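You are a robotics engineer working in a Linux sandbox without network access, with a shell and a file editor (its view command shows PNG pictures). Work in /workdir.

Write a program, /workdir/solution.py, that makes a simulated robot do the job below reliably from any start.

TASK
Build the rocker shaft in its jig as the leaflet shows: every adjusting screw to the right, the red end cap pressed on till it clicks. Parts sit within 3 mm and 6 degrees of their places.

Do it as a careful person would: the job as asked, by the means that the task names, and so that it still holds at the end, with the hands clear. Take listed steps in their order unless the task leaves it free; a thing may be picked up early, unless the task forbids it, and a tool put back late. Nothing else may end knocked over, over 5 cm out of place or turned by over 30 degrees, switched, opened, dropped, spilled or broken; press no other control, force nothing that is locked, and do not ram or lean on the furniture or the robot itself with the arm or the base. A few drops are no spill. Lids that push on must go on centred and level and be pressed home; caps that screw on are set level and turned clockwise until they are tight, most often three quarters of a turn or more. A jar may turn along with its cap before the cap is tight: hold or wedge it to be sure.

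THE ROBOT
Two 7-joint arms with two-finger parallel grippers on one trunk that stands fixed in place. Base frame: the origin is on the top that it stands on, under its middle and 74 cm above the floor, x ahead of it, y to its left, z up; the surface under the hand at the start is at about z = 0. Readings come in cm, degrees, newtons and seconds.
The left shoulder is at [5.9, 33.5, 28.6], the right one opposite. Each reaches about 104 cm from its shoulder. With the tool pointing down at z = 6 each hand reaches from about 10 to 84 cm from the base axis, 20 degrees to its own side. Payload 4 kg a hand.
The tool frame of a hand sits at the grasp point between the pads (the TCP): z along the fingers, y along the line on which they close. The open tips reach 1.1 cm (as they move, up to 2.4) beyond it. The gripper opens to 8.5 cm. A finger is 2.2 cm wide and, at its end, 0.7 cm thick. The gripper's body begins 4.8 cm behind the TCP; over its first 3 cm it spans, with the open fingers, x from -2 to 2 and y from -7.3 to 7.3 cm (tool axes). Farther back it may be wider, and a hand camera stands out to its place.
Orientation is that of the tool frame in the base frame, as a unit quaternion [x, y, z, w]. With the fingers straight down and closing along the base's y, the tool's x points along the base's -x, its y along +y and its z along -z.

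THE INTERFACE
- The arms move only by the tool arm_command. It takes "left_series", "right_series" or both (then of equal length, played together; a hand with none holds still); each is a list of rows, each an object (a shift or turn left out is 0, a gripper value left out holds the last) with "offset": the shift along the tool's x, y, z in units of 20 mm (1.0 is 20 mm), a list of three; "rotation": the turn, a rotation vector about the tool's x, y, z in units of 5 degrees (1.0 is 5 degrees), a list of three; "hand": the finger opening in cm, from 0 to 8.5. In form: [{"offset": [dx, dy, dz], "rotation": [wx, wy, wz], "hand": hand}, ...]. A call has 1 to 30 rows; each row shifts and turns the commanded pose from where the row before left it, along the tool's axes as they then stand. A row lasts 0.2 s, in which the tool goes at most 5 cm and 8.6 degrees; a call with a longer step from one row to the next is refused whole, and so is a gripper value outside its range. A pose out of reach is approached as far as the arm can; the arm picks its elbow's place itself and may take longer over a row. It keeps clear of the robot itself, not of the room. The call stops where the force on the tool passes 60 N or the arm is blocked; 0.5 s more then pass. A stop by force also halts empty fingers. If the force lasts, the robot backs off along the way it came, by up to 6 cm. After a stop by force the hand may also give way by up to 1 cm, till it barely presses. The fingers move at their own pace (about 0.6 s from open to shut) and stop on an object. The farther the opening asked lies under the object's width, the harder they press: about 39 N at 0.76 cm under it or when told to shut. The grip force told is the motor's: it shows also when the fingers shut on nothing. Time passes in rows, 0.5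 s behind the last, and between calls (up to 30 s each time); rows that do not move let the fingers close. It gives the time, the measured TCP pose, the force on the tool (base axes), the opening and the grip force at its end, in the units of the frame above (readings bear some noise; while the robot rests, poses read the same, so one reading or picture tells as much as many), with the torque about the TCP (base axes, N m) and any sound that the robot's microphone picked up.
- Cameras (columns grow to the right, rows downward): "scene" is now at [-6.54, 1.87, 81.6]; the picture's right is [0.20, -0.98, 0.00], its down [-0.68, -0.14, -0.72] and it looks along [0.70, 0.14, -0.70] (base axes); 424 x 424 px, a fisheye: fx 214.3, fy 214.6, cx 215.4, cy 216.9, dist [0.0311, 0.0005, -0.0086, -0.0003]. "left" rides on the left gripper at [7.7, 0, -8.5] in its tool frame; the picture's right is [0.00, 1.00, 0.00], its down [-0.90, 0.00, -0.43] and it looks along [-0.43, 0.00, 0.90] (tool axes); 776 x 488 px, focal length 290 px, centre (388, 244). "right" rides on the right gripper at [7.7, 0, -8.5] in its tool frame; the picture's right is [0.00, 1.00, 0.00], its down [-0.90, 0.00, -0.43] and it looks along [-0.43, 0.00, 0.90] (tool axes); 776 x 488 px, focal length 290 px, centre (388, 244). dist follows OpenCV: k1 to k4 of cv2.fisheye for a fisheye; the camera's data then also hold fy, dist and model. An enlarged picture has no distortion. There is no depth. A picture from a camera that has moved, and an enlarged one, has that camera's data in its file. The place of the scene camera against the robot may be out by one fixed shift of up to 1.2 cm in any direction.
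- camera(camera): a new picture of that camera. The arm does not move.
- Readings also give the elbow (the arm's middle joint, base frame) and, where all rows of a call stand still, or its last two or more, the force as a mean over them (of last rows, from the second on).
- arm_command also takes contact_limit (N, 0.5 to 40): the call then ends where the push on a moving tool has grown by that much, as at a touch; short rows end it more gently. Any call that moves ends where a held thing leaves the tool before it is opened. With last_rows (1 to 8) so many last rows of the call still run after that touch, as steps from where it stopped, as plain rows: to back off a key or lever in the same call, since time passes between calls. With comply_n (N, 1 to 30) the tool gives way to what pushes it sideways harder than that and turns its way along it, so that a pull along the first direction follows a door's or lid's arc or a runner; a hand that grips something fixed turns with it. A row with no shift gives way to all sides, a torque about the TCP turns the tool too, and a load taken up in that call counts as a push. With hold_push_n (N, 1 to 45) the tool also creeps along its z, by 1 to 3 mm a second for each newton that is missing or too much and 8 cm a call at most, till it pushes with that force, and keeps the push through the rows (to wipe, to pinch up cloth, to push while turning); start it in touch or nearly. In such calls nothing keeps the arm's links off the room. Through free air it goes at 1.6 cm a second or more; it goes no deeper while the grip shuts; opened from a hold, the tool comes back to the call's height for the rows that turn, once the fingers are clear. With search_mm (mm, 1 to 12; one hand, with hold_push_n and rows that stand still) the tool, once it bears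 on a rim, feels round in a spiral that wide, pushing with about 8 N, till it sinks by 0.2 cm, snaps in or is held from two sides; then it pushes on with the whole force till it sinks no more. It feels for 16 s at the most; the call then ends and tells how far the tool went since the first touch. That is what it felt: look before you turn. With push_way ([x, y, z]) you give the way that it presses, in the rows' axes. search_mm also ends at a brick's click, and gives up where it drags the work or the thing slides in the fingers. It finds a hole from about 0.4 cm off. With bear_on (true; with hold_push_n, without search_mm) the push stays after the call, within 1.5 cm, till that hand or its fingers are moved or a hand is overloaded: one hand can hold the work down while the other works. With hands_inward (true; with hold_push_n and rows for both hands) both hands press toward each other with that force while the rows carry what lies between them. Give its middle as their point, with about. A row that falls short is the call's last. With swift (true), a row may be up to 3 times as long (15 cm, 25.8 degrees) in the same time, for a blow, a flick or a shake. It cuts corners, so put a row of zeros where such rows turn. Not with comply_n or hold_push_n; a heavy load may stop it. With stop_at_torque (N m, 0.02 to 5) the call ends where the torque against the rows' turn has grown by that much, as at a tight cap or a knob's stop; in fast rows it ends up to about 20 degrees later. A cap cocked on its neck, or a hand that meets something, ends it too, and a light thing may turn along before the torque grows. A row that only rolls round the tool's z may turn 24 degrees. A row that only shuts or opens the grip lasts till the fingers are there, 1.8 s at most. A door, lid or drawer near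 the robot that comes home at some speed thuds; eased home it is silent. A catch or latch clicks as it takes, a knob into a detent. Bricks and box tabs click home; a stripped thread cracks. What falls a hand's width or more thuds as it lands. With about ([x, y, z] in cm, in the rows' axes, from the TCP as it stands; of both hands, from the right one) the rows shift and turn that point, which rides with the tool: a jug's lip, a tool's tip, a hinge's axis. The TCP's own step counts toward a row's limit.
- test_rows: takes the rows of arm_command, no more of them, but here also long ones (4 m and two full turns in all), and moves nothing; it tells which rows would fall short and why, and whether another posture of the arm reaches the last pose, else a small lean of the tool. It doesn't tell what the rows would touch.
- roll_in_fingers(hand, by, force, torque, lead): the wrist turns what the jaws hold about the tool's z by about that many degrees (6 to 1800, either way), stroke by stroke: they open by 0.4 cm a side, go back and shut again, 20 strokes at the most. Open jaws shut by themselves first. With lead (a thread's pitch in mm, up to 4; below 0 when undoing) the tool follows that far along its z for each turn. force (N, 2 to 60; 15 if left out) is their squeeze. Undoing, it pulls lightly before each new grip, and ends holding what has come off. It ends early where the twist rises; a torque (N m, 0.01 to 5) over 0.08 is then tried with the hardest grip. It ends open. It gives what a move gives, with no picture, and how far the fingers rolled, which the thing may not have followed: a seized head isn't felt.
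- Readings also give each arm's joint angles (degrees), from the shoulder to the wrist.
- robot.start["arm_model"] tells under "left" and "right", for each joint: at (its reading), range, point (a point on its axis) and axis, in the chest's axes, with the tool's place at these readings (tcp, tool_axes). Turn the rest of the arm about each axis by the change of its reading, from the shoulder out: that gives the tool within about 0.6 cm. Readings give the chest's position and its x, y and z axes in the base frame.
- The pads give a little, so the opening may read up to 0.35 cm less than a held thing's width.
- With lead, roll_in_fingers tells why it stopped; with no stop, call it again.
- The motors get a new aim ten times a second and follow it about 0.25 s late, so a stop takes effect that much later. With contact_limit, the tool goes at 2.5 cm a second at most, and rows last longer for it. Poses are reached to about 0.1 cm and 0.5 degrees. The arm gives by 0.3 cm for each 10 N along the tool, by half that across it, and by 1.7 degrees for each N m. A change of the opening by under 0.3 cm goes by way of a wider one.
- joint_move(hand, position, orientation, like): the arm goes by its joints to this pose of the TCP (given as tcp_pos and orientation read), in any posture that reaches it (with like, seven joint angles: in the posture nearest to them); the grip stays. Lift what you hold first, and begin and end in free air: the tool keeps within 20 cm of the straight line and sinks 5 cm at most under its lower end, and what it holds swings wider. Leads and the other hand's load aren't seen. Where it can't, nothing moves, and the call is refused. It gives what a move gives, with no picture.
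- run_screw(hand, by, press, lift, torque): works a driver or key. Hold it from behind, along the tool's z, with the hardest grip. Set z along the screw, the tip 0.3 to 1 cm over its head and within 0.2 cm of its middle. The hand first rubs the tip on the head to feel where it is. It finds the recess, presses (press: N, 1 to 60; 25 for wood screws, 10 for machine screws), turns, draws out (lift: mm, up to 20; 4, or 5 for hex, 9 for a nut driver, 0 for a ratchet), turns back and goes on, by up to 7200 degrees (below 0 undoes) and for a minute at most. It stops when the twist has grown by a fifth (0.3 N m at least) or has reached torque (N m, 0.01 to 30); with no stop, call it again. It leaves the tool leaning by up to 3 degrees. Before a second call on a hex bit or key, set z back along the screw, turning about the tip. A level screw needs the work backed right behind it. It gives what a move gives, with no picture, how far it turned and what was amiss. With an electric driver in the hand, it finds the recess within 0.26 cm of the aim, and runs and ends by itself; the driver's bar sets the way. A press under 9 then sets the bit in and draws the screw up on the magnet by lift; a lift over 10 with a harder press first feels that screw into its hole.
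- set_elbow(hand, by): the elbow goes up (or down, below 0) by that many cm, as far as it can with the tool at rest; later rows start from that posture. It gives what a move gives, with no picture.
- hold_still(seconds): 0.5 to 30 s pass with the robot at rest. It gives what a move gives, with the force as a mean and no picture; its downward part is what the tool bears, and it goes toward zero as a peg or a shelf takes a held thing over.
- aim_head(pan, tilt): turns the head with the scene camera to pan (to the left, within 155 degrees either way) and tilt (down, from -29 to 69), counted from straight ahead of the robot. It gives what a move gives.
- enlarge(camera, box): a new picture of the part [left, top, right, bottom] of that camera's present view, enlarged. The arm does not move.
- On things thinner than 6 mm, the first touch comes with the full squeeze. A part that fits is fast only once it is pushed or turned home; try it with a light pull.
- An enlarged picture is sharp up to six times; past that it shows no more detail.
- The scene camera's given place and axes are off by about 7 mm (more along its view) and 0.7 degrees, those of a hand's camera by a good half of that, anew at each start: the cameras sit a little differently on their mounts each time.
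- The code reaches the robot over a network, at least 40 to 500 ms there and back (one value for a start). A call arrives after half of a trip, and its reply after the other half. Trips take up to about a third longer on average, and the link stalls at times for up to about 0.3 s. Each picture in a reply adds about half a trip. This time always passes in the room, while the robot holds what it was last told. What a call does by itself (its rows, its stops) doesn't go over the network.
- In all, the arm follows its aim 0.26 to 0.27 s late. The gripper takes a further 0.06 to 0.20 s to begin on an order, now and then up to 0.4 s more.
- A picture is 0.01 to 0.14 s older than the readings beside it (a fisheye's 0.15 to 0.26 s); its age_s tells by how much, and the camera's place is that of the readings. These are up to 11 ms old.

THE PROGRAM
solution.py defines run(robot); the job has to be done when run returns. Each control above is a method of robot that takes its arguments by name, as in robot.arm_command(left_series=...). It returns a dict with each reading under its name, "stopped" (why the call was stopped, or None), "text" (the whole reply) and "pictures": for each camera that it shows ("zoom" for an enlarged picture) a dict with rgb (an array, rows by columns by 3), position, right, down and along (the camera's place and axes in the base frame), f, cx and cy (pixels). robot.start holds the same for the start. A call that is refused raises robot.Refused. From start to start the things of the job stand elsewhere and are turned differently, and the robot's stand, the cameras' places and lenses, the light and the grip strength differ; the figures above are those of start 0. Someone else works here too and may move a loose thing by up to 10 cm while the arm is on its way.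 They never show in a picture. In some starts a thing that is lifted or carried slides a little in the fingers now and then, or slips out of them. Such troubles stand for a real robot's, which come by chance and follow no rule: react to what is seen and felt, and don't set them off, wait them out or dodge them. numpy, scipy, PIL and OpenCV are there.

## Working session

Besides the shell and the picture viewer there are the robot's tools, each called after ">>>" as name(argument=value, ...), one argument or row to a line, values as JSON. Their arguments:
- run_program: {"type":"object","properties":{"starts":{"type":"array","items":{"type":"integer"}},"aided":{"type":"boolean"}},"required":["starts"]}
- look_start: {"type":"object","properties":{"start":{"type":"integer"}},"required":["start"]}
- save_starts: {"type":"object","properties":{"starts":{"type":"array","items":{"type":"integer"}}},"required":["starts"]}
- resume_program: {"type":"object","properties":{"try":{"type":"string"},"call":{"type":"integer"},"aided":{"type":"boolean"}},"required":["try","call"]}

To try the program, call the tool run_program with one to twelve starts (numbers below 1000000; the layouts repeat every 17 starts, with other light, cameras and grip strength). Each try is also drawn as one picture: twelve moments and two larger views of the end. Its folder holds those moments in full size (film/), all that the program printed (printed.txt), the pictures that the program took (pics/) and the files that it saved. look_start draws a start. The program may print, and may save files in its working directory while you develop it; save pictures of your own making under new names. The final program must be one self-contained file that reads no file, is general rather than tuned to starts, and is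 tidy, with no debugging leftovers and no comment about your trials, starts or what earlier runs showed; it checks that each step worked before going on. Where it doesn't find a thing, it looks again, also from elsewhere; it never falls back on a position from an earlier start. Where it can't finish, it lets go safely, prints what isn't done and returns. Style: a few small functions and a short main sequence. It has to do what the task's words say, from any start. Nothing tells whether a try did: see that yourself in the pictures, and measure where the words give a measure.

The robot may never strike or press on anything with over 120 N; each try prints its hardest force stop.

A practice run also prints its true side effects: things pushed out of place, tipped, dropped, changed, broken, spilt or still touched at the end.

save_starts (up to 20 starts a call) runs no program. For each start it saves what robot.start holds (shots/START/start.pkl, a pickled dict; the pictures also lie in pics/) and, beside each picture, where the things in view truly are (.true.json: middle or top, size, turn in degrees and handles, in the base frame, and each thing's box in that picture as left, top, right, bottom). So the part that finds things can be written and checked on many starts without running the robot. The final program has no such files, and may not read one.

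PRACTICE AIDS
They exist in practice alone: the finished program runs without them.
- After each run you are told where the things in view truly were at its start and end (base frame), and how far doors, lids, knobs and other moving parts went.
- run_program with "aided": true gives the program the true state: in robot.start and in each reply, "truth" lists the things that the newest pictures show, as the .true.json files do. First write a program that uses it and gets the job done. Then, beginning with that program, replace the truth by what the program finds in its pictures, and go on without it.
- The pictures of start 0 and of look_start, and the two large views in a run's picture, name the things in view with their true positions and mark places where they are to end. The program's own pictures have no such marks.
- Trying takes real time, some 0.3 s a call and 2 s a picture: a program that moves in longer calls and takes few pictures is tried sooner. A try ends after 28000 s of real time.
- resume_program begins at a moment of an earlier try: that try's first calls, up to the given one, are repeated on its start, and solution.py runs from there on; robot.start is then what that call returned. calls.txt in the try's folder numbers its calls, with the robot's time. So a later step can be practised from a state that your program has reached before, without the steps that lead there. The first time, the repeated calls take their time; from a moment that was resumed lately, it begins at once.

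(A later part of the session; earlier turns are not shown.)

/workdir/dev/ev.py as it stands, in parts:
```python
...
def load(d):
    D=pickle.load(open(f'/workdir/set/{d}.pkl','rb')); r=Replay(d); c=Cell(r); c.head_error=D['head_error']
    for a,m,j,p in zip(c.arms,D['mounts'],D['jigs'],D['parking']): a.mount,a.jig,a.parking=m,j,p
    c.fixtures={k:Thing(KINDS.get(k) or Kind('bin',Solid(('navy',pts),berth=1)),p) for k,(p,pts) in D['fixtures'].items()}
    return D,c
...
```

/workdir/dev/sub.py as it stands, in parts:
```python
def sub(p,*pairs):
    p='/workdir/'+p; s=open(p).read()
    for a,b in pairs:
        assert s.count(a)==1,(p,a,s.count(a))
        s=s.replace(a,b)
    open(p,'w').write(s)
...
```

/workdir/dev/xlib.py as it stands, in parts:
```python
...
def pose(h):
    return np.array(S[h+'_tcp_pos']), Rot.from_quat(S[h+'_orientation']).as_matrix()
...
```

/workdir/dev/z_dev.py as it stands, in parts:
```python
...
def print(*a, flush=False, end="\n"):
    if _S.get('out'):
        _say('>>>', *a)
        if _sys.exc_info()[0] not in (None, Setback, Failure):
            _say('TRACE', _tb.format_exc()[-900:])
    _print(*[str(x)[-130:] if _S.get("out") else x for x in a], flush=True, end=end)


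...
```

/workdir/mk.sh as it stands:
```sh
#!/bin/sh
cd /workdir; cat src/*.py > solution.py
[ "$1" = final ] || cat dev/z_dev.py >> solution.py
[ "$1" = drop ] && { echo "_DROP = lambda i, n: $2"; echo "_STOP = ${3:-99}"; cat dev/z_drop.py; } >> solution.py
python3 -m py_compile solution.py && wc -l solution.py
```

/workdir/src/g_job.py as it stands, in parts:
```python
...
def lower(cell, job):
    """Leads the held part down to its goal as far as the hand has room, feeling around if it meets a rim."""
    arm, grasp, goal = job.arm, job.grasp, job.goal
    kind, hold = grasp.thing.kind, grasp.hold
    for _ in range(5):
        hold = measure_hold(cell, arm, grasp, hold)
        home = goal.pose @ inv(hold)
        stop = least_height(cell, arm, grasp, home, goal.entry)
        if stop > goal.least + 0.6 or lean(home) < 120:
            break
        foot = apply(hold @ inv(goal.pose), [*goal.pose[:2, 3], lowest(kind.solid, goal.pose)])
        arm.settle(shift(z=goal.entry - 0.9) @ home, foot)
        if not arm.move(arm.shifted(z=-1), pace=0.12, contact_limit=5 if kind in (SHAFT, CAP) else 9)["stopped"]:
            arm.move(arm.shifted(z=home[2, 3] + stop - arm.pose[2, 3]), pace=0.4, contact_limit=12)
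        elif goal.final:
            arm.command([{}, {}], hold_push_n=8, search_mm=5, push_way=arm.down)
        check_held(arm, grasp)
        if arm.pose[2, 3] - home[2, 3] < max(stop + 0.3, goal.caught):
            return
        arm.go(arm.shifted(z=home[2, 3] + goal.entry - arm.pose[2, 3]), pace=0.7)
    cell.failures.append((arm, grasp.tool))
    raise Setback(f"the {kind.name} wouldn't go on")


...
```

```bash
cd /workdir; cat dev/z_dev.py dev/z_drop.py dev/lg.sh dev/lg2.sh dev/pic.py dev/sub.py; ls runs | tail -20
```

```text
# ================================================================ development logging
import sys as _sys, pickle as _pickle, time as _time, traceback as _tb
np.set_printoptions(precision=2, suppress=True, linewidth=200)
_NAMES = {'rocker shaft': SHAFT, 'thrust washer': WASHER, 'inlet rocker': INLET, 'exhaust rocker': EXHAUST, 'rocker pedestal': PEDESTAL,
          'spacer tube': SPACER, 'end cap': CAP}
_S = {'n': 0, 't': 0.0, 'truth': [], 'log': []}


def _d(p):
    return np.r_[p[:3, 3], heading(p[:3, 0]), lean(p)]


def _say(*a):
    _print(f"[{_S['n']} {_S['t']:.0f}s]", *a, file=_S.get('out'), flush=True)


import builtins as _b
_print = _b.print


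def print(*a, flush=False, end="\n"):
    if _S.get('out'):
        _say('>>>', *a)
        if _sys.exc_info()[0] not in (None, Setback, Failure):
            _say('TRACE', _tb.format_exc()[-900:])
    _print(*[str(x)[-130:] if _S.get("out") else x for x in a], flush=True, end=end)


def _true(kind, place):
    c = [x for x in _S['truth'] if _NAMES.get(x['name']) is kind]
    if c:
        x = min(c, key=lambda x: norm(np.subtract(x['centre'], place)))
        return f"TRUE {x['centre']} {x['yaw']} {x['tilt']}"
    return ''


def _strip(r):
    return {**r, 'pictures': {k: {a: b for a, b in p.items() if a != 'rgb'} for k, p in r.get('pictures', {}).items()}}


class _Rec:
    def __init__(self, robot):
        self._r, self.start, self.Refused = robot, robot.start, robot.Refused
        _S['log'].append(('start', {}, _strip(robot.start)))

    def __getattr__(self, name):
        def call(**kw):
            _S['n'] += 1
            try:
                r = getattr(self._r, name)(**kw)
            except self.Refused as e:
                _S['log'].append((name, kw, str(e)))
                _say('REFUSED', name, str(e)[:150])
                raise
            _S['log'].append((name, kw, _strip(r)))
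            _S['t'] = r.get('time_s', _S['t'])
            if r.get('truth'):
                _S['truth'] = r['truth']['things'] if isinstance(r['truth'], dict) else r['truth']
            heard = [l for l in r['text'].split('\n') if 'heard' in l]
            if r.get('stopped') or heard:
                _say(name, 'STOP', str(r.get('stopped'))[:110], heard or '')
            return r
        return call


def _wrap(name, show, owner=None):
    f = getattr(owner, name) if owner else globals()[name]

    def g(*a, **k):
        t = _time.process_time()
        r = f(*a, **k)
        s = show(r, *a, **k)
        if s:
            _say(name, s, f"({_time.process_time() - t:.1f})")
        return r
    setattr(owner, name, g) if owner else globals().__setitem__(name, g)


def _th(t):
    return f"{t.kind.name} {_d(t.pose)} c{t.clarity:.2f} {_true(t.kind, t.middle)}" if t else 'None'


def _job(j):
    if not j:
        return 'None'
    g = j.grasp
    P = j.goal.pose @ inv(g.hold)
    return (f"{j.arm.side[0]} cost {j.cost:.1f} lean {180 - lean(g.tool):.0f}>{180 - lean(P):.0f} w{g.width} z{j.way[1][2, 3]:.0f} "
            f"q{j.posture.round().astype(int)}" + ('' if j.goal.final else f' SETDOWN{j.goal.stage} to {_d(j.goal.pose).round()}'))


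def _hold(r, cell, arm, grasp, *a):
    e = inv(grasp.hold) @ r
    return f"w{arm.width} d{(r - grasp.hold)[:3, 3]} rot{spin(r @ inv(grasp.hold))} part {_d(arm.pose @ r)} {_true(grasp.thing.kind, (arm.pose @ r)[:3, 3])}"


_wrap('choose_job', lambda r, *a, **k: _job(r))
_wrap('examine', lambda r, *a: _th(r[1]))
_wrap('measure_hold', _hold)
_wrap('slide_free', lambda r, c, t: _th(t))
_wrap('press_home', lambda r, c, i, p: f'{r.side} click {r.heard_click}')
_wrap('set_right', lambda r, c, i, p: f"{r.side}")

_judged = Thing.fitted.__func__
Thing.fitted = classmethod(lambda cls, *a, **k: _S.__setitem__('fit', _judged(cls, *a, **k)) or _S['fit'])
_wrap('on_shaft', lambda ok, c, i, v: (r := _S['fit']) and f"{'YES' if ok else 'NO'} {_th(r)} dz {(r.pose - seat(c.jig, i))[2, 3]:.2f} dyaw {heading((inv(c.jig) @ r.pose)[:3, 0]):.1f} each {[round(float(agreement([x], *r.body, [c.fixtures['jig'].body] + [t.body for t in c.built[:i]])[0]), 2) for x in v]}")
_wrap('take', lambda r, cell, arm, *a, **k: f"w{arm.width}")
_wrap('lower', lambda r, cell, job: f"tcp {job.arm.pose[:3, 3]}")
_wrap('calibrate', lambda r, c, arm: f"{arm.side} jig {_d(arm.jig)} mount {arm.mount[:3, 3]} {spin(arm.mount)}", Cell)
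_wrap('survey', lambda r, c: f"{list(c.fixtures)} " + ' '.join(f"{t.kind.name[:3]}{t.place.round().astype(int)}{'' if lean(t.pose) < 5 else '/%d' % lean(t.pose)}" for t in c.loose), Cell)
_run = run


def run(robot):
    if type(robot).__name__ != 'Replay':
        _S['out'] = open('dev.txt', 'w')
    try:
        _run(_Rec(robot))
    except Exception:
        print(_tb.format_exc())
    finally:
        _say('END')
        if type(robot).__name__ != 'Replay':
            _pickle.dump(_S['log'], open('log.pkl', 'wb'))


# ================================================================ practice only: lets parts fall on purpose to exercise the recovery
_drop_rng = np.random.default_rng()
_plain_go = Arm.go
_drops = {}


def _go(arm, *poses, pace=4.0):
    f = _sys._getframe(1)
    if f.f_code.co_name == 'carry' and len(poses) == 6:
        i = len(f.f_locals['cell'].built)
        _S['late'] = -_DROP(i, _drops.get(i, 0)) > _drop_rng.random() and f.f_locals['job'].goal.final
        if _drop_rng.random() < _DROP(i, _drops.get(i, 0)):
            _drops[i] = _drops.get(i, 0) + 1
            rows = arm.rows(poses, pace)[:30]
            k = int(len(rows) * _drop_rng.random() ** 0.6)
            rows[k]['hand'] = float(min(8.5, arm.width + 1.0))
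            arm.command(rows[:k + 2])
            arm.grip(0)
            _say('DROPPED at', arm.pose[:3, 3], k, len(rows))
            raise Setback('dropped')
    if f.f_code.co_name == 'settle' and _sys._getframe(2).f_code.co_name == 'lower' and _S.pop('late', False):
        i = len(_sys._getframe(2).f_locals['cell'].built)
        _drops[i] = _drops.get(i, 0) + 1
        if _drop_rng.random() < 0.5:
            _plain_go(arm, *poses, pace=pace)
        arm.grip(arm.width + 1.0)
        arm.grip(0)
        _say('DROPPED late at', arm.pose[:3, 3])
        raise Setback('dropped')
    return _plain_go(arm, *poses, pace=pace)


Arm.go = _go
_plain_build_in = build_in


def build_in(cell):
    if len(cell.built) >= _STOP:
        raise Failure('enough')
    return _plain_build_in(cell)


_plain_insist = insist


def insist(cell, step, tries):
    try:
        return _plain_insist(cell, step, min(tries, 8))
    except Failure as e:
        if step is not build_in or str(e) == 'enough' or not cell.built or len(cell.built) >= len(ORDER) - 1:
            raise
        _say('GIVEN UP', ORDER.pop(len(cell.built)).name, e)
        free_hands(cell)
        cell.survey()
        return insist(cell, step, tries)
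#!/bin/sh
# lg.sh RUN [from] [width]: the log without stage-2 look-ahead noise
awk -v from=${2:-41} '{n=substr($1,2)+0} n>=from && /^\[/' /workdir/runs/$1/dev.txt | grep -v "TRACE\|agreement\|on_shaft NO" | awk '{k=$1 $3} {if (k==p && $3=="choose_job") {l=$0} else {if (l) print l; l=$0}; p=k} END {print l}' | sed "s/\['jig.*holder'\]//; s/  */ /g; s/ ([0-9.]*)$//; s/stopped in row/row/; s/the force on the tool changed.*/touch/" | cut -c1-${3:-150}
#!/bin/sh
# lg2.sh RUN from to: drops, checks and setbacks only
awk -v from=${2:-41} -v to=${3:-99999} '{n=substr($1,2)+0} n>=from && n<=to && /^\[/' /workdir/runs/$1/dev.txt | grep "DROPPED\|on_shaft\|>>>\|GIVEN\|set_right\|press_home\|thud\|blocked\|slide_free\|examine" | grep -v "slipped out" | sed "s/  */ /g; s/ ([0-9.]*)$//; s/ each .*//; s/ rocker//; s/ [0-9]*s\]/]/; s/on_shaft //; s/>>> Setback: the/>/; s/, /,/g" | cut -c1-${4:-120}
"""pic.py RUN cols width call call ... : the pictures of these calls"""
import sys,glob,pickle,cv2
from mont import mont
d=glob.glob(f'/workdir/runs/{sys.argv[1]}')[0]; L=pickle.load(open(d+'/log.pkl','rb'))
files={k:sorted(glob.glob(f'{d}/pics/*_{k}.png'),key=lambda f:(len(f),f)) for k in ('zoom','scene','left','right')}
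ims=[];lab=[]
for a in sys.argv[4:]:
    i=int(a.rstrip('slrz')); ks=[k for k in L[i][2]['pictures'] if a[-1].isdigit() or k[0]==a[-1]]
    k=ks[-1]; ims.append(cv2.imread(files[k][sum(k in x[2]['pictures'] for x in L[:i] if not isinstance(x[2],str))])); lab.append(a)
mont(ims,int(sys.argv[2]),int(sys.argv[3]),labels=lab)
def sub(p,*pairs):
    p='/workdir/'+p; s=open(p).read()
    for a,b in pairs:
        assert s.count(a)==1,(p,a,s.count(a))
        s=s.replace(a,b)
    open(p,'w').write(s)
def block(p,start,end,new):
    p='/workdir/'+p; s=open(p).read(); i=s.index(start); j=s.index(end,i+1) if end else len(s)
    open(p,'w').write(s[:i]+new+s[j:])
025_start90
026_start86
026_start89
026_start91
026_start92
026_start93
026_start94
027_start101
027_start95
027_start96
027_start97
028_start102
028_start103
028_start104
028_start105
029_start58
030_start58
031_start106
031_start107
031_start108
```

```bash
cd /workdir; for r in 106 108; do echo == $r; grep -n "cap\|snap" runs/031_start$r/dev.txt | head -30 | cut -c1-190; done
```

```text
== 106
239:[1002 2502s] examine end cap [ 44.54 -27.6    0.7    0.     0.  ] c0.61 TRUE [44.6, -27.5, 0.7] 171.0 0 (0.7)
245:[1013 2519s] >>> Setback: the end cap slipped out.
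247:[1026 2541s] on_shaft NO end cap [ 26.1  -17.76  15.89 -44.81   0.06] c0.41 TRUE [28.1, -26.2, 1.7] -144.0 180 dz -0.21 dyaw -0.0 each [0.46, 0.35] (0.3)
249:[1030 2556s] examine end cap [ 28.03 -26.2    1.71 -14.81 179.35] c0.68 TRUE [28.1, -26.2, 1.7] -144.0 180 (2.6)
256:[1061 2606s] examine end cap [ 28.49 -45.22   0.7    0.   180.  ] c0.61 TRUE [28.6, -45.2, 0.7] -145.0 180 (0.5)
259:[1066 2619s] examine end cap [ 28.49 -45.12   0.7    0.   180.  ] c0.62 TRUE [28.6, -45.2, 0.7] -145.0 180 (0.5)
266:[1096 2668s] examine end cap [ 34.39 -37.13   1.3   -2.13  90.  ] c0.54 TRUE [34.5, -37.1, 1.3] 178.0 90 (0.5)
269:[1100 2679s] examine end cap [ 34.4  -37.15   1.3   -2.17  90.  ] c0.62 TRUE [34.5, -37.1, 1.3] 178.0 90 (0.6)
274:[1114 2707s] arm_command STOP stopped in row 2 (right hand): it sank and bears again, or is held from two sides; the commanded pose is now t ['heard: snap']
278:[1121 2731s] arm_command STOP stopped in row 2 (right hand): it sank and bears again, or is held from two sides; the commanded pose is now t ['heard: snap']
287:[1141 2760s] >>> Setback: the end cap wouldn't go on.
289:[1153 2781s] >>> Not done: the shaft has come out of the jig. Not built in: end cap.
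== 108
193:[1083 2040s] examine end cap [ 33.41 -16.07   0.7    0.     0.  ] c0.59 TRUE [33.3, -16.1, 0.7] 136.0 0 (0.6)
201:[1110 2082s] on_shaft NO end cap [ 31.02  -0.99  18.12 -90.16   0.13] c0.39 TRUE [33.5, -15.0, 0.7] 135.0 0 dz 0.02 dyaw -0.0 each [0.43, 0.33] (0.2)
203:[1113 2090s] examine end cap [ 33.45 -14.97   0.7    0.     0.  ] c0.60 TRUE [33.5, -15.0, 0.7] 135.0 0 (0.7)
208:[1130 2114s] arm_command STOP stopped in row 2 (left hand): it sank and bears again, or is held from two sides; the commanded pose is now th ['heard: snap']
216:[1158 2148s] >>> Setback: the end cap wouldn't go on.
219:[1173 2172s] >>> Not done: the shaft has come out of the jig. Not built in: end cap.
```

```bash
cd /workdir; sed -n 270,290p runs/031_start106/dev.txt | cut -c1-230; echo; sed -n 204,220p runs/031_start108/dev.txt | cut -c1-230; cat dev/calls.py
```

```text
[1100 2679s] choose_job r cost 6.1 lean 45>45 w2.56 z7 q[-48  43   5 109 -32  70 -16] (0.2)
[1106 2687s] take w2.56 (0.1)
[1109 2694s] measure_hold w2.56 d[0.1  0.05 0.14] rot[ 0.16 -0.11  0.  ] part [ 26.09 -17.92  20.48  15.63   0.18] TRUE [26.1, -17.8, 20.5] 172.0 0 (0.1)
[1113 2700s] arm_command STOP stopped in row 7 (right hand): the force on the tool changed by as much as was asked; the commanded pose now l 
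[1114 2707s] arm_command STOP stopped in row 2 (right hand): it sank and bears again, or is held from two sides; the commanded pose is now t ['heard: snap']
[1115 2708s] arm_command STOP None ['heard: pop']
[1116 2708s] measure_hold w2.56 d[0.13 0.06 0.15] rot[ 0.25 -0.41  0.  ] part [ 26.06 -18.05  20.67  15.75   0.36] TRUE [26.1, -17.9, 20.7] 172.0 1 (0.1)
[1120 2714s] arm_command STOP stopped in row 7 (right hand): the force on the tool changed by as much as was asked; the commanded pose now l 
[1121 2731s] arm_command STOP stopped in row 2 (right hand): it sank and bears again, or is held from two sides; the commanded pose is now t ['heard: snap']
[1123 2732s] measure_hold w2.56 d[0.11 0.05 0.14] rot[ 0.32 -0.25 -0.  ] part [ 25.82 -17.56  20.7   13.1    0.66] TRUE [25.9, -17.4, 20.7] 169.0 1 (0.1)
[1127 2738s] arm_command STOP stopped in row 3 (right hand): the force on the tool changed by as much as was asked; the commanded pose now l 
[1129 2740s] measure_hold w2.56 d[0.04 0.05 0.11] rot[ 0.38 -0.3  -0.  ] part [ 26.07 -17.74  20.45  15.42   0.29] TRUE [26.1, -17.6, 20.5] 171.0 0 (0.1)
[1132 2745s] arm_command STOP stopped in row 3 (right hand): the force on the tool changed by as much as was asked; the commanded pose now l 
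[1134 2747s] measure_hold w2.56 d[0.08 0.06 0.12] rot[ 0.33 -0.41  0.  ] part [ 26.18 -17.78  20.67  15.5    0.12] TRUE [26.2, -17.7, 20.6] 170.0 0 (0.1)
[1138 2753s] arm_command STOP stopped in row 3 (right hand): the force on the tool changed by as much as was asked; the commanded pose now l 
[1140 2759s] arm_command STOP None ['heard: pop, thud']
[1141 2760s] arm_command STOP stopped in row 2 (right hand): the force on the tool changed by as much as was asked; the commanded pose now l 
[1141 2760s] >>> Setback: the end cap wouldn't go on.
[1150 2768s] survey ['jig', 'wall', 'leaflet', 'bin', 'shaft holder', 'washer holder'] end[ 37 -37   1] (3.1)
[1153 2781s] >>> Not done: the shaft has come out of the jig. Not built in: end cap.
[1156 2791s] END

[1113 2090s] choose_job l cost 0.7 lean 0>0 w2.56 z6 q[60 42  1 79 -1 59 45] (0.3)
[1119 2097s] take w2.57 (0.2)
[1122 2101s] measure_hold w2.57 d[ 0.04  0.07 -0.02] rot[-0.36  0.3  -0.  ] part [30.9  -0.92 20.64 -0.37  0.69] TRUE [30.9, -1.0, 20.7] 134.0 1 (0.2)
[1129 2109s] arm_command STOP stopped in row 8 (left hand): the force on the tool changed by as much as was asked; the commanded pose now li 
[1130 2114s] arm_command STOP stopped in row 2 (left hand): it sank and bears again, or is held from two sides; the commanded pose is now th ['heard: snap']
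[1132 2115s] measure_hold w2.57 d[ 0.04  0.07 -0.03] rot[-0.58  0.53  0.  ] part [30.97 -0.96 20.7  -0.37  0.44] TRUE [31.0, -1.0, 20.7] 134.0 0 (0.1)
[1138 2122s] measure_hold w2.57 d[ 0.    0.06 -0.04] rot[-0.94  0.62 -0.  ] part [31.13 -0.97 20.05 -0.53  0.55] TRUE [31.2, -1.0, 20.1] 134.0 0 (0.1)
[1143 2129s] arm_command STOP stopped in row 2 (left hand): the force on the tool changed by as much as was asked; the commanded pose now li 
[1145 2130s] measure_hold w2.57 d[ 0.01  0.05 -0.05] rot[-1.24  0.68 -0.  ] part [31.09 -0.98 20.57 -0.53  0.5 ] TRUE [31.1, -1.0, 20.6] 134.0 0 (0.1)
[1150 2136s] measure_hold w2.57 d[ 0.04  0.05 -0.05] rot[-1.55  1.04 -0.  ] part [31.1  -0.98 20.2  -0.94  0.31] TRUE [31.1, -1.0, 20.2] 133.0 0 (0.1)
[1157 2146s] arm_command STOP None ['heard: pop']
[1158 2148s] arm_command STOP stopped in row 2 (left hand): the force on the tool changed by as much as was asked; the commanded pose now li 
[1158 2148s] >>> Setback: the end cap wouldn't go on.
[1160 2153s] arm_command STOP None ['heard: thud']
[1169 2160s] survey ['jig', 'wall', 'leaflet', 'bin', 'shaft holder', 'washer holder'] end[ 34 -16   1] (3.4)
[1173 2172s] >>> Not done: the shaft has come out of the jig. Not built in: end cap.
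[1177 2180s] END
import pickle,sys,glob,numpy as np
from scipy.spatial.transform import Rotation as R
d=glob.glob(f'/workdir/runs/{sys.argv[1]}')[0]; L=pickle.load(open(d+'/log.pkl','rb'))
for i in range(int(sys.argv[2]),min(int(sys.argv[3])+1,len(L))):
    n,kw,r=L[i]
    if isinstance(r,str): print(i,n,'REFUSED',r[:200]); continue
    h=kw.get('hand') or ('left' if 'left_series' in kw else 'right' if 'right_series' in kw else None)
    tr=r.get('truth') or []; tr=tr['things'] if isinstance(tr,dict) else tr
    t=[(x['centre'],x['yaw'],x['tilt']) for x in tr if len(sys.argv)>4 and sys.argv[4] in x['name']]
    if h and f'{h}_tcp_pos' in r:
        m=R.from_quat(r[f'{h}_orientation']).as_matrix()
        print(i,n[:5],h[0],len(kw.get(h+'_series',[])),kw.get('contact_limit',''),r['time_s'],r[f'{h}_tcp_pos'],'y%.1f l%.1f'%(np.degrees(np.arctan2(m[1,1],m[0,1])),np.degrees(np.arccos(-m[2,2]))),'F',r[f'{h}_force'],'w',r[f'{h}_width'],r[f'{h}_grasp_force'],(r['stopped'] or '')[:50],*t)
    else: print(i,n,r['text'][:150] if n=='test_rows' else '',*t)
```

```bash
cd /workdir; python3 dev/calls.py 031_start106 1112 1123 cap | cut -c1-220; echo; python3 dev/calls.py 031_start108 1128 1134 cap | cut -c1-220; python3 - <<'E'
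import pickle
L=pickle.load(open('/workdir/runs/031_start106/log.pkl','rb'))
print(L[1114][2]['text'][:900]); print(L[1114][2]['stopped'])
E
```

```text
1112 arm_c r 1  2697.3 [25.71, -16.24, 20.8] y-164.5 l44.8 F [-0.2, 0.1, -0.7] w 2.56 32.1  ([26.1, -17.6, 19.7], 172.0, 1)
1113 arm_c r 9 5 2699.5 [25.77, -16.29, 20.26] y-164.5 l44.8 F [0.4, 0.2, 0.2] w 2.56 31.4 stopped in row 7 (right hand): the force on the to ([26.1, -17.7, 19.2], 172.0, 1)
1114 arm_c r 2  2706.6 [25.8, -16.55, 19.65] y-164.4 l44.7 F [-0.2, 0.7, -3.5] w 2.56 31.9 stopped in row 2 (right hand): it sank and bears a ([26.2, -17.9, 18.5], 172.0, 1)
1115 arm_c r 3  2708.0 [25.7, -16.52, 21.75] y-164.4 l45.0 F [0.8, 0.1, 0.2] w 2.56 32.2  ([26.1, -17.9, 20.7], 172.0, 1)
1116 enlarge  ([26.1, -17.9, 20.7], 172.0, 1)
1117 arm_c r 1  2709.4 [25.74, -16.27, 20.72] y-164.5 l45.5 F [-0.9, -1.3, 0.3] w 2.56 32.2  ([26.1, -17.7, 19.7], 172.0, 0)
1118 arm_c r 1  2710.4 [25.86, -16.21, 20.82] y-164.5 l45.4 F [0.8, -0.5, -0.5] w 2.56 31.8  ([26.2, -17.6, 19.7], 172.0, 0)
1119 arm_c r 1  2711.4 [25.75, -16.23, 20.72] y-164.5 l45.4 F [-0.8, -0.5, 0.2] w 2.56 32.0  ([26.1, -17.6, 19.6], 172.0, 0)
1120 arm_c r 9 5 2713.7 [25.77, -16.28, 20.22] y-164.5 l45.4 F [-0.4, 0.3, -0.2] w 2.56 31.9 stopped in row 7 (right hand): the force on the to ([26.2, -17.7, 19.2], 172.0, 0)
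1121 arm_c r 2  2730.7 [25.48, -16.04, 19.61] y-167.1 l45.9 F [0.9, -1.0, -2.7] w 2.56 32.8 stopped in row 2 (right hand): it sank and bears a ([25.8, -17.5, 18.6], 169.0, 1)
1122 arm_c r 3  2732.2 [25.52, -16.02, 21.77] y-167.1 l45.7 F [0.5, 0.4, -8.4] w 2.56 31.5  ([25.9, -17.4, 20.7], 169.0, 1)
1123 enlarge  ([25.9, -17.4, 20.7], 169.0, 1)

1128 arm_c l 1  2106.8 [31.16, -0.94, 21.65] y164.6 l0.7 F [0.5, -0.7, -0.3] w 2.57 43.0  ([31.2, -1.0, 19.7], 134.0, 0)
1129 arm_c l 9 5 2109.1 [31.2, -1.01, 21.14] y164.6 l0.7 F [-0.6, 0.8, 0.3] w 2.57 43.0 stopped in row 8 (left hand): the force on the too ([31.2, -1.1, 19.3], 134.0, 0)
1130 arm_c l 2  2113.6 [31.02, -0.93, 20.4] y164.6 l0.5 F [0.5, -0.1, 0.9] w 2.57 43.4 stopped in row 2 (left hand): it sank and bears ag ([31.0, -1.0, 18.5], 134.0, 0)
1131 arm_c l 3  2114.9 [31.03, -0.94, 22.6] y164.6 l0.4 F [0.3, -0.9, -8.6] w 2.57 42.9  ([31.0, -1.0, 20.7], 134.0, 0)
1132 enlarge  ([31.0, -1.0, 20.7], 134.0, 0)
1133 arm_c l 1  2116.8 [31.07, -0.98, 21.48] y164.5 l0.6 F [-1.3, 0.3, -8.4] w 2.57 42.6  ([31.1, -1.0, 19.6], 134.0, 0)
1134 arm_c l 1  2117.6 [31.13, -0.94, 21.54] y164.6 l0.5 F [-2.4, 0.0, -9.6] w 2.57 42.6  ([31.1, -1.0, 19.7], 134.0, 0)
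time_s: 2706.6
left_tcp_pos: [32.07, 25.94, 45.98]
left_orientation: [0.991, -0.132, 0.001, 0.001]
left_force: [-0.1, 0.3, 0.0]
left_mean force: [0.12, 0.16, 0.07]
left_moment: [-0.02, 0.0, 0.01]
left_width: 3.79
left_grasp_force: 0.1
left_joint angles: [16.2, -5.2, 1.2, 83.4, 0.0, 101.7, 0.1]
left_elbow: [2.52, 34.63, 70.52]
right_tcp_pos: [25.8, -16.55, 19.65]
right_orientation: [0.737, -0.559, 0.302, 0.231]
right_force: [-0.2, 0.7, -3.5]
right_mean force: [-0.69, -0.08, 7.03]
right_moment: [0.08, -0.06, 0.04]
right_width: 2.56
right_grasp_force: 31.9
right_joint angles: [105.6, 36.3, 53.3, 113.3, 7.0, 72.0, -129.1]
right_elbow: [-0.11, -8.45, 62.24]
right joints allow a turn about the tool's z of: [40.0, -360.0]
the right tool went since the first touch: [0.04, -0.25, -0.07]
chest position: [-0.01, 0.0, 28.58]
chest axes: [[1.0, 0.0, 0.0], [0.0, 1.0, 0.0], [0.0, 0.0, 1.0]]
head pan, t
stopped in row 2 (right hand): it sank and bears again, or is held from two sides; the commanded pose is now the measured one
```

```bash
cd /workdir; python3 - <<'E'
import sys; sys.path.insert(0,'dev')
from sub import sub
sub('src/g_job.py',
("""        if arm.pose[2, 3] - home[2, 3] < max(stop + 0.3, goal.caught):
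""","""        if arm.heard_click or arm.pose[2, 3] - home[2, 3] < max(stop + 0.3, goal.caught):
"""))
E
grep -h "heard" runs/02[5-8]*/dev.txt | sed "s/.*heard: //" | sort | uniq -c; ./mk.sh final
```

```text
     17 thud']
1644 solution.py
```

```bash
cd /workdir; grep -h "heard" runs/0[12]*/dev.txt | sed "s/.*heard: //" | sort | uniq -c; grep -c . runs/028_start102/printed.txt; ls runs/028_start102; grep -l snap runs/0[12]*/dev.txt | wc -l
```

```text
     26 snap']
     28 thud']
      2 thud, thud']
1
calls.txt
film
film.png
pics
printed.txt
solution.py
26
```

>>> run_program(
  starts=[109,110,111],
)

```text
start 109: the program ran to its end; ended at 908 s after 448 calls; force stops 0; side effects: none; picture: runs/032_start109/film.png
truly, at the start (base frame, cm): rocker shaft middle [38.9, 13.8, 9.1], turned -65.0 degrees; thrust washer middle [45.8, -20.6, 1.8], turned -93.0 degrees; inlet rocker middle [37.6, 33.6, 0.8], turned 13.0 degrees; rocker pedestal middle [27.8, 25.6, 1.0], turned -100.0 degrees; exhaust rocker middle [19.3, -18.3, 0.8], turned 133.0 degrees; inlet rocker middle [19.1, -1.9, 0.8], turned 135.0 degrees; rocker pedestal middle [40.2, -39.2, 1.0], turned 29.0 degrees; exhaust rocker middle [21.8, -34.4, 0.8], turned 62.0 degrees; thrust washer middle [45.5, -26.2, 1.8], turned -93.0 degrees; end cap middle [35.4, -22.6, 0.7], turned -84.0 degrees; washer holder middle [45.6, -23.4, 1.1], turned -93.0 degrees; leaflet middle [65.9, -20.9, 13.3], turned -96.0 degrees; shaft holder middle [38.9, 13.8, 1.5], turned -65.0 degrees
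truly, at the end (base frame, cm): rocker shaft middle [31.0, -6.0, 10.1], turned -59.0 degrees; thrust washer middle [31.0, -6.0, 4.5], turned -110.0 degrees; inlet rocker middle [30.9, -5.5, 12.9], turned -92.0 degrees; rocker pedestal middle [31.8, -6.0, 7.3], turned -90.0 degrees; exhaust rocker middle [30.9, -5.7, 9.1], turned -91.0 degrees; spacer tube middle [31.0, -6.0, 11.0], turned -12.0 degrees; inlet rocker middle [30.9, -5.5, 5.5], turned -90.0 degrees; rocker pedestal middle [31.8, -6.0, 14.7], turned -90.0 degrees; exhaust rocker middle [31.0, -5.7, 16.5], turned -90.0 degrees; thrust washer middle [31.0, -6.0, 17.5], turned -93.0 degrees; end cap middle [31.0, -6.0, 18.5], turned -92.0 degrees
Setback: the exhaust rocker slipped out.
Setback: the fingers didn't get hold of the exhaust rocker.
Setback: the exhaust rocker slipped out.
The rocker shaft is built.

start 110: the program ran to its end; ended at 629 s after 362 calls; force stops 0; side effects: none; picture: runs/032_start110/film.png
truly, at the start (base frame, cm): rocker shaft middle [47.2, 15.6, 9.1], turned -122.0 degrees; thrust washer middle [47.3, -12.5, 1.8], turned -116.0 degrees; inlet rocker middle [27.7, 32.2, 0.8], turned -98.0 degrees; rocker pedestal middle [13.5, 17.9, 1.0], turned -15.0 degrees; exhaust rocker middle [21.7, -24.8, 0.8], turned -132.0 degrees; inlet rocker middle [25.6, 14.5, 0.8], turned 105.0 degrees; rocker pedestal middle [26.9, -12.0, 1.0], turned 158.0 degrees; exhaust rocker middle [39.5, -34.5, 0.8], turned -172.0 degrees; thrust washer middle [44.8, -17.5, 1.8], turned -116.0 degrees; end cap middle [28.5, -24.2, 0.7], turned -87.0 degrees; shaft holder middle [47.2, 15.6, 1.5], turned -122.0 degrees; leaflet middle [64.3, -26.7, 13.3], turned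 -86.0 degrees; washer holder middle [46.1, -15.0, 1.1], turned -116.0 degrees
truly, at the end (base frame, cm): rocker shaft middle [31.0, -1.0, 10.1], turned -121.0 degrees; thrust washer middle [31.0, -1.0, 4.5], turned -119.0 degrees; inlet rocker middle [30.9, -0.5, 12.9], turned -90.0 degrees; rocker pedestal middle [31.8, -1.0, 14.7], turned -90.0 degrees; exhaust rocker middle [30.9, -0.8, 9.1], turned -89.0 degrees; inlet rocker middle [30.9, -0.5, 5.5], turned -89.0 degrees; rocker pedestal middle [31.8, -1.0, 7.3], turned -89.0 degrees; exhaust rocker middle [30.9, -0.7, 16.5], turned -90.0 degrees; thrust washer middle [31.0, -1.0, 17.5], turned -117.0 degrees; end cap middle [31.0, -1.0, 18.5], turned -88.0 degrees
Setback: the fingers met something at the end cap.
The rocker shaft is built.

start 111: the program ran to its end; ended at 681 s after 322 calls; force stops 0; side effects: none; picture: runs/032_start111/film.png
truly, at the start (base frame, cm): rocker shaft middle [42.9, 23.1, 9.1], turned -79.0 degrees; thrust washer middle [42.9, -5.4, 1.8], turned -62.0 degrees; inlet rocker middle [23.5, 32.0, 0.8], turned -145.0 degrees; rocker pedestal middle [45.0, 11.7, 1.0], turned 137.0 degrees; exhaust rocker middle [22.0, -17.1, 0.8], turned 132.0 degrees; spacer tube middle [20.0, 4.2, 1.1], turned 27.0 degrees; inlet rocker middle [21.4, 22.8, 0.8], turned -118.0 degrees; rocker pedestal middle [38.4, -19.7, 1.0], turned -152.0 degrees; exhaust rocker middle [23.0, -35.8, 0.8], turned 54.0 degrees; thrust washer middle [45.5, -10.3, 1.8], turned -62.0 degrees; end cap middle [29.5, -5.8, 0.7], turned -117.0 degrees; shaft holder middle [42.9, 23.1, 1.5], turned -79.0 degrees; washer holder middle [44.2, -7.9, 1.1], turned -62.0 degrees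; leaflet middle [65.1, -22.6, 13.3], turned -88.0 degrees
truly, at the end (base frame, cm): rocker shaft middle [31.0, 4.0, 10.1], turned -91.0 degrees; thrust washer middle [31.0, 4.0, 4.5], turned -55.0 degrees; inlet rocker middle [31.0, 4.5, 12.9], turned -90.0 degrees; rocker pedestal middle [31.8, 4.0, 7.3], turned -91.0 degrees; exhaust rocker middle [30.9, 4.2, 9.1], turned -91.0 degrees; inlet rocker middle [30.9, 4.5, 5.5], turned -92.0 degrees; rocker pedestal middle [31.8, 4.0, 14.7], turned -89.0 degrees; exhaust rocker middle [30.9, 4.3, 16.5], turned -90.0 degrees; thrust washer middle [31.0, 4.0, 17.5], turned -63.0 degrees; end cap middle [31.0, 4.0, 18.5], turned -118.0 degrees
The rocker shaft is built.
```

```bash
cd /workdir; cp -r src src_032; cat dev/mkset.py; sed -n 1,60p dev/ev.py; cat dev/rp.py | head -50; cat dev/t.py
```

```text
"""mkset.py RUN...: saves the cell (after get_ready) and the later surveys / examines of each run in set/"""
from f2 import *
import re,os
os.makedirs('/workdir/set',exist_ok=True)
KINDS={k.name:k for k in [*ORDER,JIG,SHAFT_HOLDER,WASHER_HOLDER,LEAFLET,WALL]}
def truth(L,js):
    tr={}
    for j in js:
        if not isinstance(L[j][2],str):
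            for x in L[j][2].get('truth') or []: tr[(x['name'],tuple(x['centre']))]=x
    return list(tr.values())
for d in sys.argv[1:]:
    d=os.path.basename(d)
    if os.path.exists(f'/workdir/set/{d}.pkl'): continue
    r=Replay(d); L=r.log; sv=[]; ex=[]; built=0; jigz=[seat(np.eye(4),i)[2,3] for i in range(11)]
    for l in open(f'/workdir/runs/{d}/dev.txt'):
        m=re.match(r'\[(\d+) \d+s\] (\S+) (.*)',l)
        if not m: continue
        i=int(m[1])
        if m[2]=='on_shaft' and m[3].startswith('YES'):
            dz=float(re.search(r'dz (\S+)',m[3])[1]); z=float(m[3].split('[')[1].split()[2])
            if dz<0.45: built=max(built,1 if 'shaft [' in m[3] else int(np.argmin([abs(z-dz-q) if k else 99 for k,q in enumerate(jigz)]))+1)
        if m[2]=='survey': sv.append((i,built))
        if (m[2]=='examine' or 'no longer' in m[3]) and len(sv)>2: ex.append((i,built,sv[-1][0]))
    if len(sv)<3: continue
    try: c=surveys(d,sv[1][0])[1][1]
    except IndexError: print(d,'diverged'); continue
    def joints(n):
        j=n
        while isinstance(L[j][2],str) or 'left_joint angles' not in L[j][2]: j-=1
        return L[j][2]
    out=dict(run=d,n0=sv[1][0],head_error=c.head_error,mounts=[a.mount for a in c.arms],jigs=[a.jig for a in c.arms],parking=[a.parking for a in c.arms],
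             fixtures={k:(t.pose,t.kind.solid.points if k=='bin' else None) for k,t in c.fixtures.items()},
             surveys=[(n,b,truth(L,range(n-5,n+1))) for n,b in sv[2:]],examines=[(i,b,n,truth(L,[i])) for i,b,n in ex if L[i][0]=='enlarge'])
    pickle.dump(out,open(f'/workdir/set/{d}.pkl','wb')); print(d,len(sv)-2,len(ex),flush=True)
"""ev.py s|e [RUN...]: scores survey (s) or examine (e) on the saved set"""
from f2 import *
import os
KINDS={k.name:k for k in [*ORDER,JIG,SHAFT_HOLDER,WASHER_HOLDER,LEAFLET,WALL]}
def load(d):
    D=pickle.load(open(f'/workdir/set/{d}.pkl','rb')); r=Replay(d); c=Cell(r); c.head_error=D['head_error']
    for a,m,j,p in zip(c.arms,D['mounts'],D['jigs'],D['parking']): a.mount,a.jig,a.parking=m,j,p
    c.fixtures={k:Thing(KINDS.get(k) or Kind('bin',Solid(('navy',pts),berth=1)),p) for k,(p,pts) in D['fixtures'].items()}
    return D,c
def goto(c,n,built):
    r=c.robot; j=n
    while isinstance(r.log[j][2],str) or 'left_joint angles' not in r.log[j][2]: j-=1
    for a in c.arms: a.read(r.log[j][2])
    c.built=[Thing(ORDER[i],seat(c.jig,i)) for i in range(built)]; r.i=n-6; c.phantoms=[]
def survey(c,n,built):
    goto(c,n,built)
    with contextlib.redirect_stdout(io.StringIO()): c.survey()
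def begin(d):
    D,c=load(d); survey(c,D['n0'],0); c.first_plan=c.plan; return D,c
def loose_truth(c,tr): return [x for x in tr if NAMES.get(x['name']) and not (norm(np.subtract(x['centre'][:2],c.jig[:2,3]))<1.3 and x['centre'][2]>4)]
def odd(x):
    k=NAMES[x['name']]; return not (x['tilt']<3 and (abs(x['centre'][2]-k.rests[0][2,3])<0.15 or k is WASHER and abs(x['centre'][2]-1.8)<.15 or k is SHAFT and abs(x['centre'][2]-9.1)<.15))
def tilt_err(t,x):
    a=lean(t.pose); return min(abs(a-x['tilt']),abs(180-a-x['tilt'])) if t.kind.reversible else abs(a-x['tilt'])
def tx(x): return f"{x['name'].replace('rocker ','').replace('thrust ','')[:7]}{x['centre']}/{x['tilt']}"
def cases(D,c,plain=False):
    """distinct examine views of things that lie oddly: (call, survey call, built, truth)"""
    seen={}
    for i,b,n,tr in D['examines']:
        v=hand_view(D['run'],i,c)
        for x in loose_truth(c,tr):
            u=v.project(np.array(x['centre']))
            key=(x['name'],tuple(np.round(x['centre'])))
            if odd(x)!=plain and NAMES[x['name']] is not SHAFT and norm(u-np.array(v.rgb.shape[1::-1])/2)<170 and seen.get(key,0)<2 and NAMES[x['name']] is ORDER[min(b,10)]:
                seen[key]=seen.get(key,0)+1; yield i,n,b,x
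def prior(c,x,rng):
    k=NAMES[x['name']]; eye=c.plan.view.pose[:3,3]; p=np.array(x['centre']); p=p+(eye-p)*(k.rests[0][2,3]-p[2])/(eye[2]-p[2])
    return Thing(k,shift(*p[:2]+rng.normal(0,0.8,2))@turn(z=rng.uniform(0,360))@k.rests[0])
if __name__=='__main__':
  runs=sys.argv[2:] or sorted(f[:-4] for f in os.listdir('/workdir/set'))
  if runs[0] in '01': runs=sorted(f[:-4] for f in os.listdir('/workdir/set'))[int(runs[0])::2]
  for d in runs:
    D,c=load(d)
    if sys.argv[1]!='s' and not list(cases(D,c,sys.argv[1]=='p')): continue
    D,c=begin(d); last=None; rng=np.random.default_rng(0)
    if sys.argv[1]=='s':
      for n,b,tr in D['surveys']:
        tr=loose_truth(c,tr); key=sorted(map(tx,tr))
        if key==last or b>10: continue
        last=key; t0=time.process_time(); survey(c,n,b); out=[]; left=list(c.loose)
        for x in tr:
            k=NAMES[x['name']]; t=min((t for t in left if t.kind is k),key=lambda t:norm(t.middle-x['centre']),default=None)
            e=t and norm(c.plan.pixel(t.middle)-c.plan.pixel(np.array(x['centre'])))/5
            if t and e<2.5:
                left.remove(t)
                if odd(x): out.append(f"ok {tx(x)} e{e:.1f} t{tilt_err(t,x):.0f} c{t.clarity:.2f}")
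            else: out.append(f"MISS {tx(x)}")
        out+=[f"PHANTOM {t.kind.name[:3]}{t.place.round()} c{t.clarity:.2f} ev{t.evidence:.1f}" for t in left]
        if out: print(d,n,'; '.join(out),f'{time.process_time()-t0:.0f}s',flush=True)
    else:
"""replay: from rp import *; go('runs/013_start0', stop=call)"""
import t as T
exec(compile(open('/workdir/dev/z_dev.py').read(),'z_dev','exec'),T.__dict__)
from t import *
S=_S=T._S; NAMES=T._NAMES
from PIL import Image
class Done(BaseException): pass
class Replay:
    replay=True
    class Refused(Exception): pass
    def __init__(s,d,stop=10**9):
        s.d=glob.glob(f'/workdir/runs/{d}*')[0]; s.log=pickle.load(open(s.d+'/log.pkl','rb')); s.i=0; s.stop=stop; s.files={k:sorted(glob.glob(f'{s.d}/pics/*_{k}.png'),key=lambda f:(len(f),f)) for k in ('zoom','scene','left','right')}; s.start=s.reply(0)
    def reply(s,i):
        r=s.log[i][2]
        if isinstance(r,str): raise s.Refused(r)
        return {**r,'pictures':{k:{**p,'rgb':np.array(Image.open(s.files[k][sum(k in x[2]['pictures'] for x in s.log[:i] if not isinstance(x[2],str))]).convert('RGB'))} for k,p in r['pictures'].items()}}
    def __getattr__(s,name):
        def call(**kw):
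            s.i+=1
            if s.i>s.stop or s.i>=len(s.log): raise Done()
            if s.log[s.i][0]!=name: print('DIVERGED',s.i,name,s.log[s.i][0]); raise Done()
            return s.reply(s.i)
        return call
def go(d,stop=10**9):
    _S.update(n=0,log=[])
    try: run(Replay(d,stop))
    except Done: pass
import sys,glob,pickle,time
sys.path.insert(0,'/workdir/dev')
from mont import mont
for _f in sorted(glob.glob('/workdir/src/*.py')): exec(compile(open(_f).read(),_f,'exec'))
np.set_printoptions(precision=3,suppress=True,linewidth=170)
def draw(view,items,screens=(),k=1,im=None,col=(0,255,0)):
    if im is None: im=cv2.resize(view.rgb.astype(np.uint8)[...,::-1],None,fx=k,fy=k,interpolation=cv2.INTER_CUBIC)
    for s,p in items:
        for u in outline(view,s,p,screens)[2]: cv2.circle(im,tuple((((u+.5)*k-.5)*16).round().astype(int)),14,col,-1,cv2.LINE_AA,4)
    return im
def crop(view,im,s,p,k,pad=15):
    u=view.project(apply(p,s.points))*k; lo=np.maximum(u.min(0)-pad,0).astype(int); hi=(u.max(0)+pad).astype(int)
    return im[lo[1]:hi[1],lo[0]:hi[0]]
def desc(p): return np.r_[p[:3,3],heading(p[:3,0]),lean(p)]
```

```bash
cd /workdir; for r in 106 107 108; do echo == $r; grep "DROPPED\|on_shaft\|GIVEN\|set_right" runs/031_start$r/dev.txt | sed "s/  */ /g; s/ ([0-9.]*)$//; s/ each .*//; s/ rocker//; s/ [0-9]*s\]/]/; s/on_shaft //; s/, /,/g; s/ dz.*//" | awk '/DROPPED/{print $1,$2;next} {print}' | cut -c1-110 | awk '{ if ($0 ~ /TRUE/) { split($0,a,"TRUE "); n=split(a[2],b," "); if (b[n]==0 && $2=="YES") next } print }' | head -42; done
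```

```text
== 106
[78] DROPPED
[91] NO washer [ 26.11 -17.67 17.66 -44.81 0.3 ] c0.43 TRUE [26.1,-17.6,17.6] -61.0 22
[139] DROPPED
[169] set_right right
[188] DROPPED
[201] NO pedestal [ 26.09 -17.76 9.99 -45.37 0.04] c0.31 TRUE [23.4,-11.9,2.0] -3.0 180
[336] GIVEN UP pedestal the pedestal has moved
[403] DROPPED
[452] set_right left
[474] DROPPED
[501] set_right left
[519] DROPPED
[531] NO pedestal [ 26.11 -17.79 14.2 -40.9 0.06] c0.27 TRUE [28.0,-16.9,14.2] -52.0 93
[602] YES pedestal [ 26.06 -17.72 13.11 -43.36 0.43] c0.58 TRUE [26.7,-17.1,13.1] 137.0 180
[618] DROPPED
[988] GIVEN UP washer no washer is to be seen
[1013] DROPPED
[1026] NO end cap [ 26.1 -17.76 15.89 -44.81 0.06] c0.41 TRUE [28.1,-26.2,1.7] -144.0 180
== 107
[75] DROPPED
[88] NO washer [ 33.19 -17.63 4.78 -45.14 0.04] c0.45 TRUE [33.3,-17.8,17.6] -19.0 26
[131] DROPPED
[159] set_right right
[191] set_right right
[222] set_right right
[254] set_right right
[277] DROPPED
[289] NO pedestal [ 33.18 -17.68 7.73 -48.57 0.18] c0.35 TRUE [46.4,-16.7,1.0] 18.0 0
[312] YES pedestal [ 33.14 -17.62 7.73 -45.2 0.23] c0.56 TRUE [33.8,-17.1,7.7] -45.0 1
[329] DROPPED
[357] set_right right
[374] DROPPED
[399] NO spacer [ 33.22 -17.62 14.38 -45.14 0.1 ] c0.46 TRUE [33.3,-17.7,11.4] 43.0 0
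[402] set_right right
[437] DROPPED
[504] DROPPED
[518] NO pedestal [ 33.2 -17.65 16.36 -44.55 0.54] c0.27 TRUE [34.0,-17.1,18.1] -50.0 13
[636] GIVEN UP pedestal the pedestal has moved
[686] set_right left
[714] set_right left
[743] set_right left
[773] set_right right
[802] set_right left
[832] set_right right
[861] set_right left
[889] set_right left
[891] GIVEN UP exhaust the exhaust rocker doesn't sit in its place
[904] NO washer [ 33.2 -17.69 17.25 -45.14 0.16] c0.47 TRUE [33.2,-17.7,4.9] -24.0 0
[1283] GIVEN UP washer the fingers didn't get hold of the washer
[1366] NO end cap [ 33.19 -17.64 16.91 -45.14 0.14] c0.45 TRUE [42.6,-11.2,0.7] -121.0 0
[1379] NO end cap [ 33.2 -17.64 16.92 -45.14 0.16] c0.47 TRUE [42.6,-11.2,0.7] -121.0 0
[1445] NO end cap [ 33.19 -17.64 16.88 -45.14 0.13] c0.48 TRUE [34.3,-14.8,16.9] 111.0 176
== 108
[85] DROPPED
[99] NO washer [ 31.05 -0.94 4.69 -90.16 0.04] c0.46 TRUE [31.0,-1.1,17.6] -92.0 26
[138] DROPPED
[174] DROPPED
[188] NO pedestal [ 31.03 -0.95 8.44 -89.79 0.2 ] c0.30 TRUE [32.7,1.1,8.7] -79.0 97
[209] YES pedestal [ 31.04 -0.95 11.81 -91.99 0.31] c0.51 TRUE [31.8,-1.0,11.9] -92.0 2
[223] YES pedestal [ 31.02 -1.01 11.86 -88.61 0.36] c0.54 TRUE [31.8,-1.0,11.8] -91.0 2
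[226] set_right right
[228] YES pedestal [ 31.03 -1.02 11.78 -90.46 0.81] c0.57 TRUE [31.8,-1.0,11.8] -91.0 2
[244] YES pedestal [ 31.03 -1.03 11.78 -91.86 0.61] c0.61 TRUE [31.8,-1.0,11.8] -91.0 2
[258] YES pedestal [ 31.04 -0.97 11.74 -92.28 0.39] c0.51 TRUE [31.8,-0.9,11.8] -90.0 2
[261] set_right right
[263] YES pedestal [ 31.06 -0.97 7.67 -87.5 0.3 ] c0.54 TRUE [31.8,-0.9,7.7] -89.0 1
[282] DROPPED
[311] set_right left
[348] DROPPED
[383] DROPPED
[409] NO inlet [ 31.06 -0.97 12.96 -108.07 0.24] c0.38 TRUE [31.0,-0.5,13.3] -100.0 0
[412] set_right left
[433] DROPPED
[448] YES pedestal [ 31.1 -0.99 17.99 -90.9 0.5 ] c0.42 TRUE [32.0,-1.0,18.1] 90.0 167
[459] NO pedestal [ 31.03 -1.02 18.06 -90.86 0.34] c0.40 TRUE [31.9,-1.0,18.1] 89.0 168
[462] set_right left
[464] NO pedestal [ 31.11 -1.01 17.88 -91.27 0.66] c0.42 TRUE [32.0,-1.0,18.0] 89.0 168
[478] YES pedestal [ 31.09 -1. 17.91 -91.55 0.73] c0.43 TRUE [32.0,-1.0,18.0] 89.0 168
[488] NO pedestal [ 31.04 -1.04 17.99 -90.84 0.64] c0.42 TRUE [32.0,-1.1,18.0] 89.0 168
[491] set_right left
[493] YES pedestal [ 31.11 -1.02 17.88 -91.37 0.6 ] c0.43 TRUE [31.9,-1.0,18.0] 89.0 168
[507] YES pedestal [ 31.08 -1.02 17.91 -91.52 0.62] c0.44 TRUE [31.9,-1.0,18.0] 89.0 168
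[517] YES pedestal [ 31.05 -1.04 17.98 -90.56 0.74] c0.42 TRUE [32.0,-1.1,18.0] 88.0 168
[520] set_right left
[522] YES pedestal [ 31.09 -1.03 17.9 -91.64 0.55] c0.44 TRUE [31.9,-1.0,18.0] 89.0 169
[536] YES pedestal [ 31.09 -1.02 17.9 -91.85 0.55] c0.46 TRUE [31.9,-1.0,18.0] 89.0 169
[546] YES pedestal [ 31.03 -0.98 17.99 -90.81 0.49] c0.44 TRUE [31.9,-1.0,18.0] 89.0 169
[549] set_right left
[551] YES pedestal [ 31.11 -1.02 17.86 -90.79 0.24] c0.46 TRUE [31.9,-1.0,18.0] 89.0 171
[565] YES pedestal [ 31.09 -1.02 17.89 -91.05 0.26] c0.47 TRUE [31.9,-1.0,18.0] 89.0 171
[575] YES pedestal [ 31.05 -1.07 17.99 -90.92 0.55] c0.44 TRUE [31.9,-1.1,18.0] 89.0 171
[578] set_right left
[580] YES pedestal [ 31.12 -1.04 17.82 -92.06 0.66] c0.50 TRUE [31.9,-1.0,17.9] 88.0 172
[594] YES pedestal [ 31.09 -1.02 17.86 -92.4 0.56] c0.49 TRUE [31.9,-1.0,17.9] 88.0 172
[604] YES pedestal [ 31.03 -1.03 17.92 -91.16 0.78] c0.47 TRUE [31.9,-1.0,17.9] 88.0 172
```

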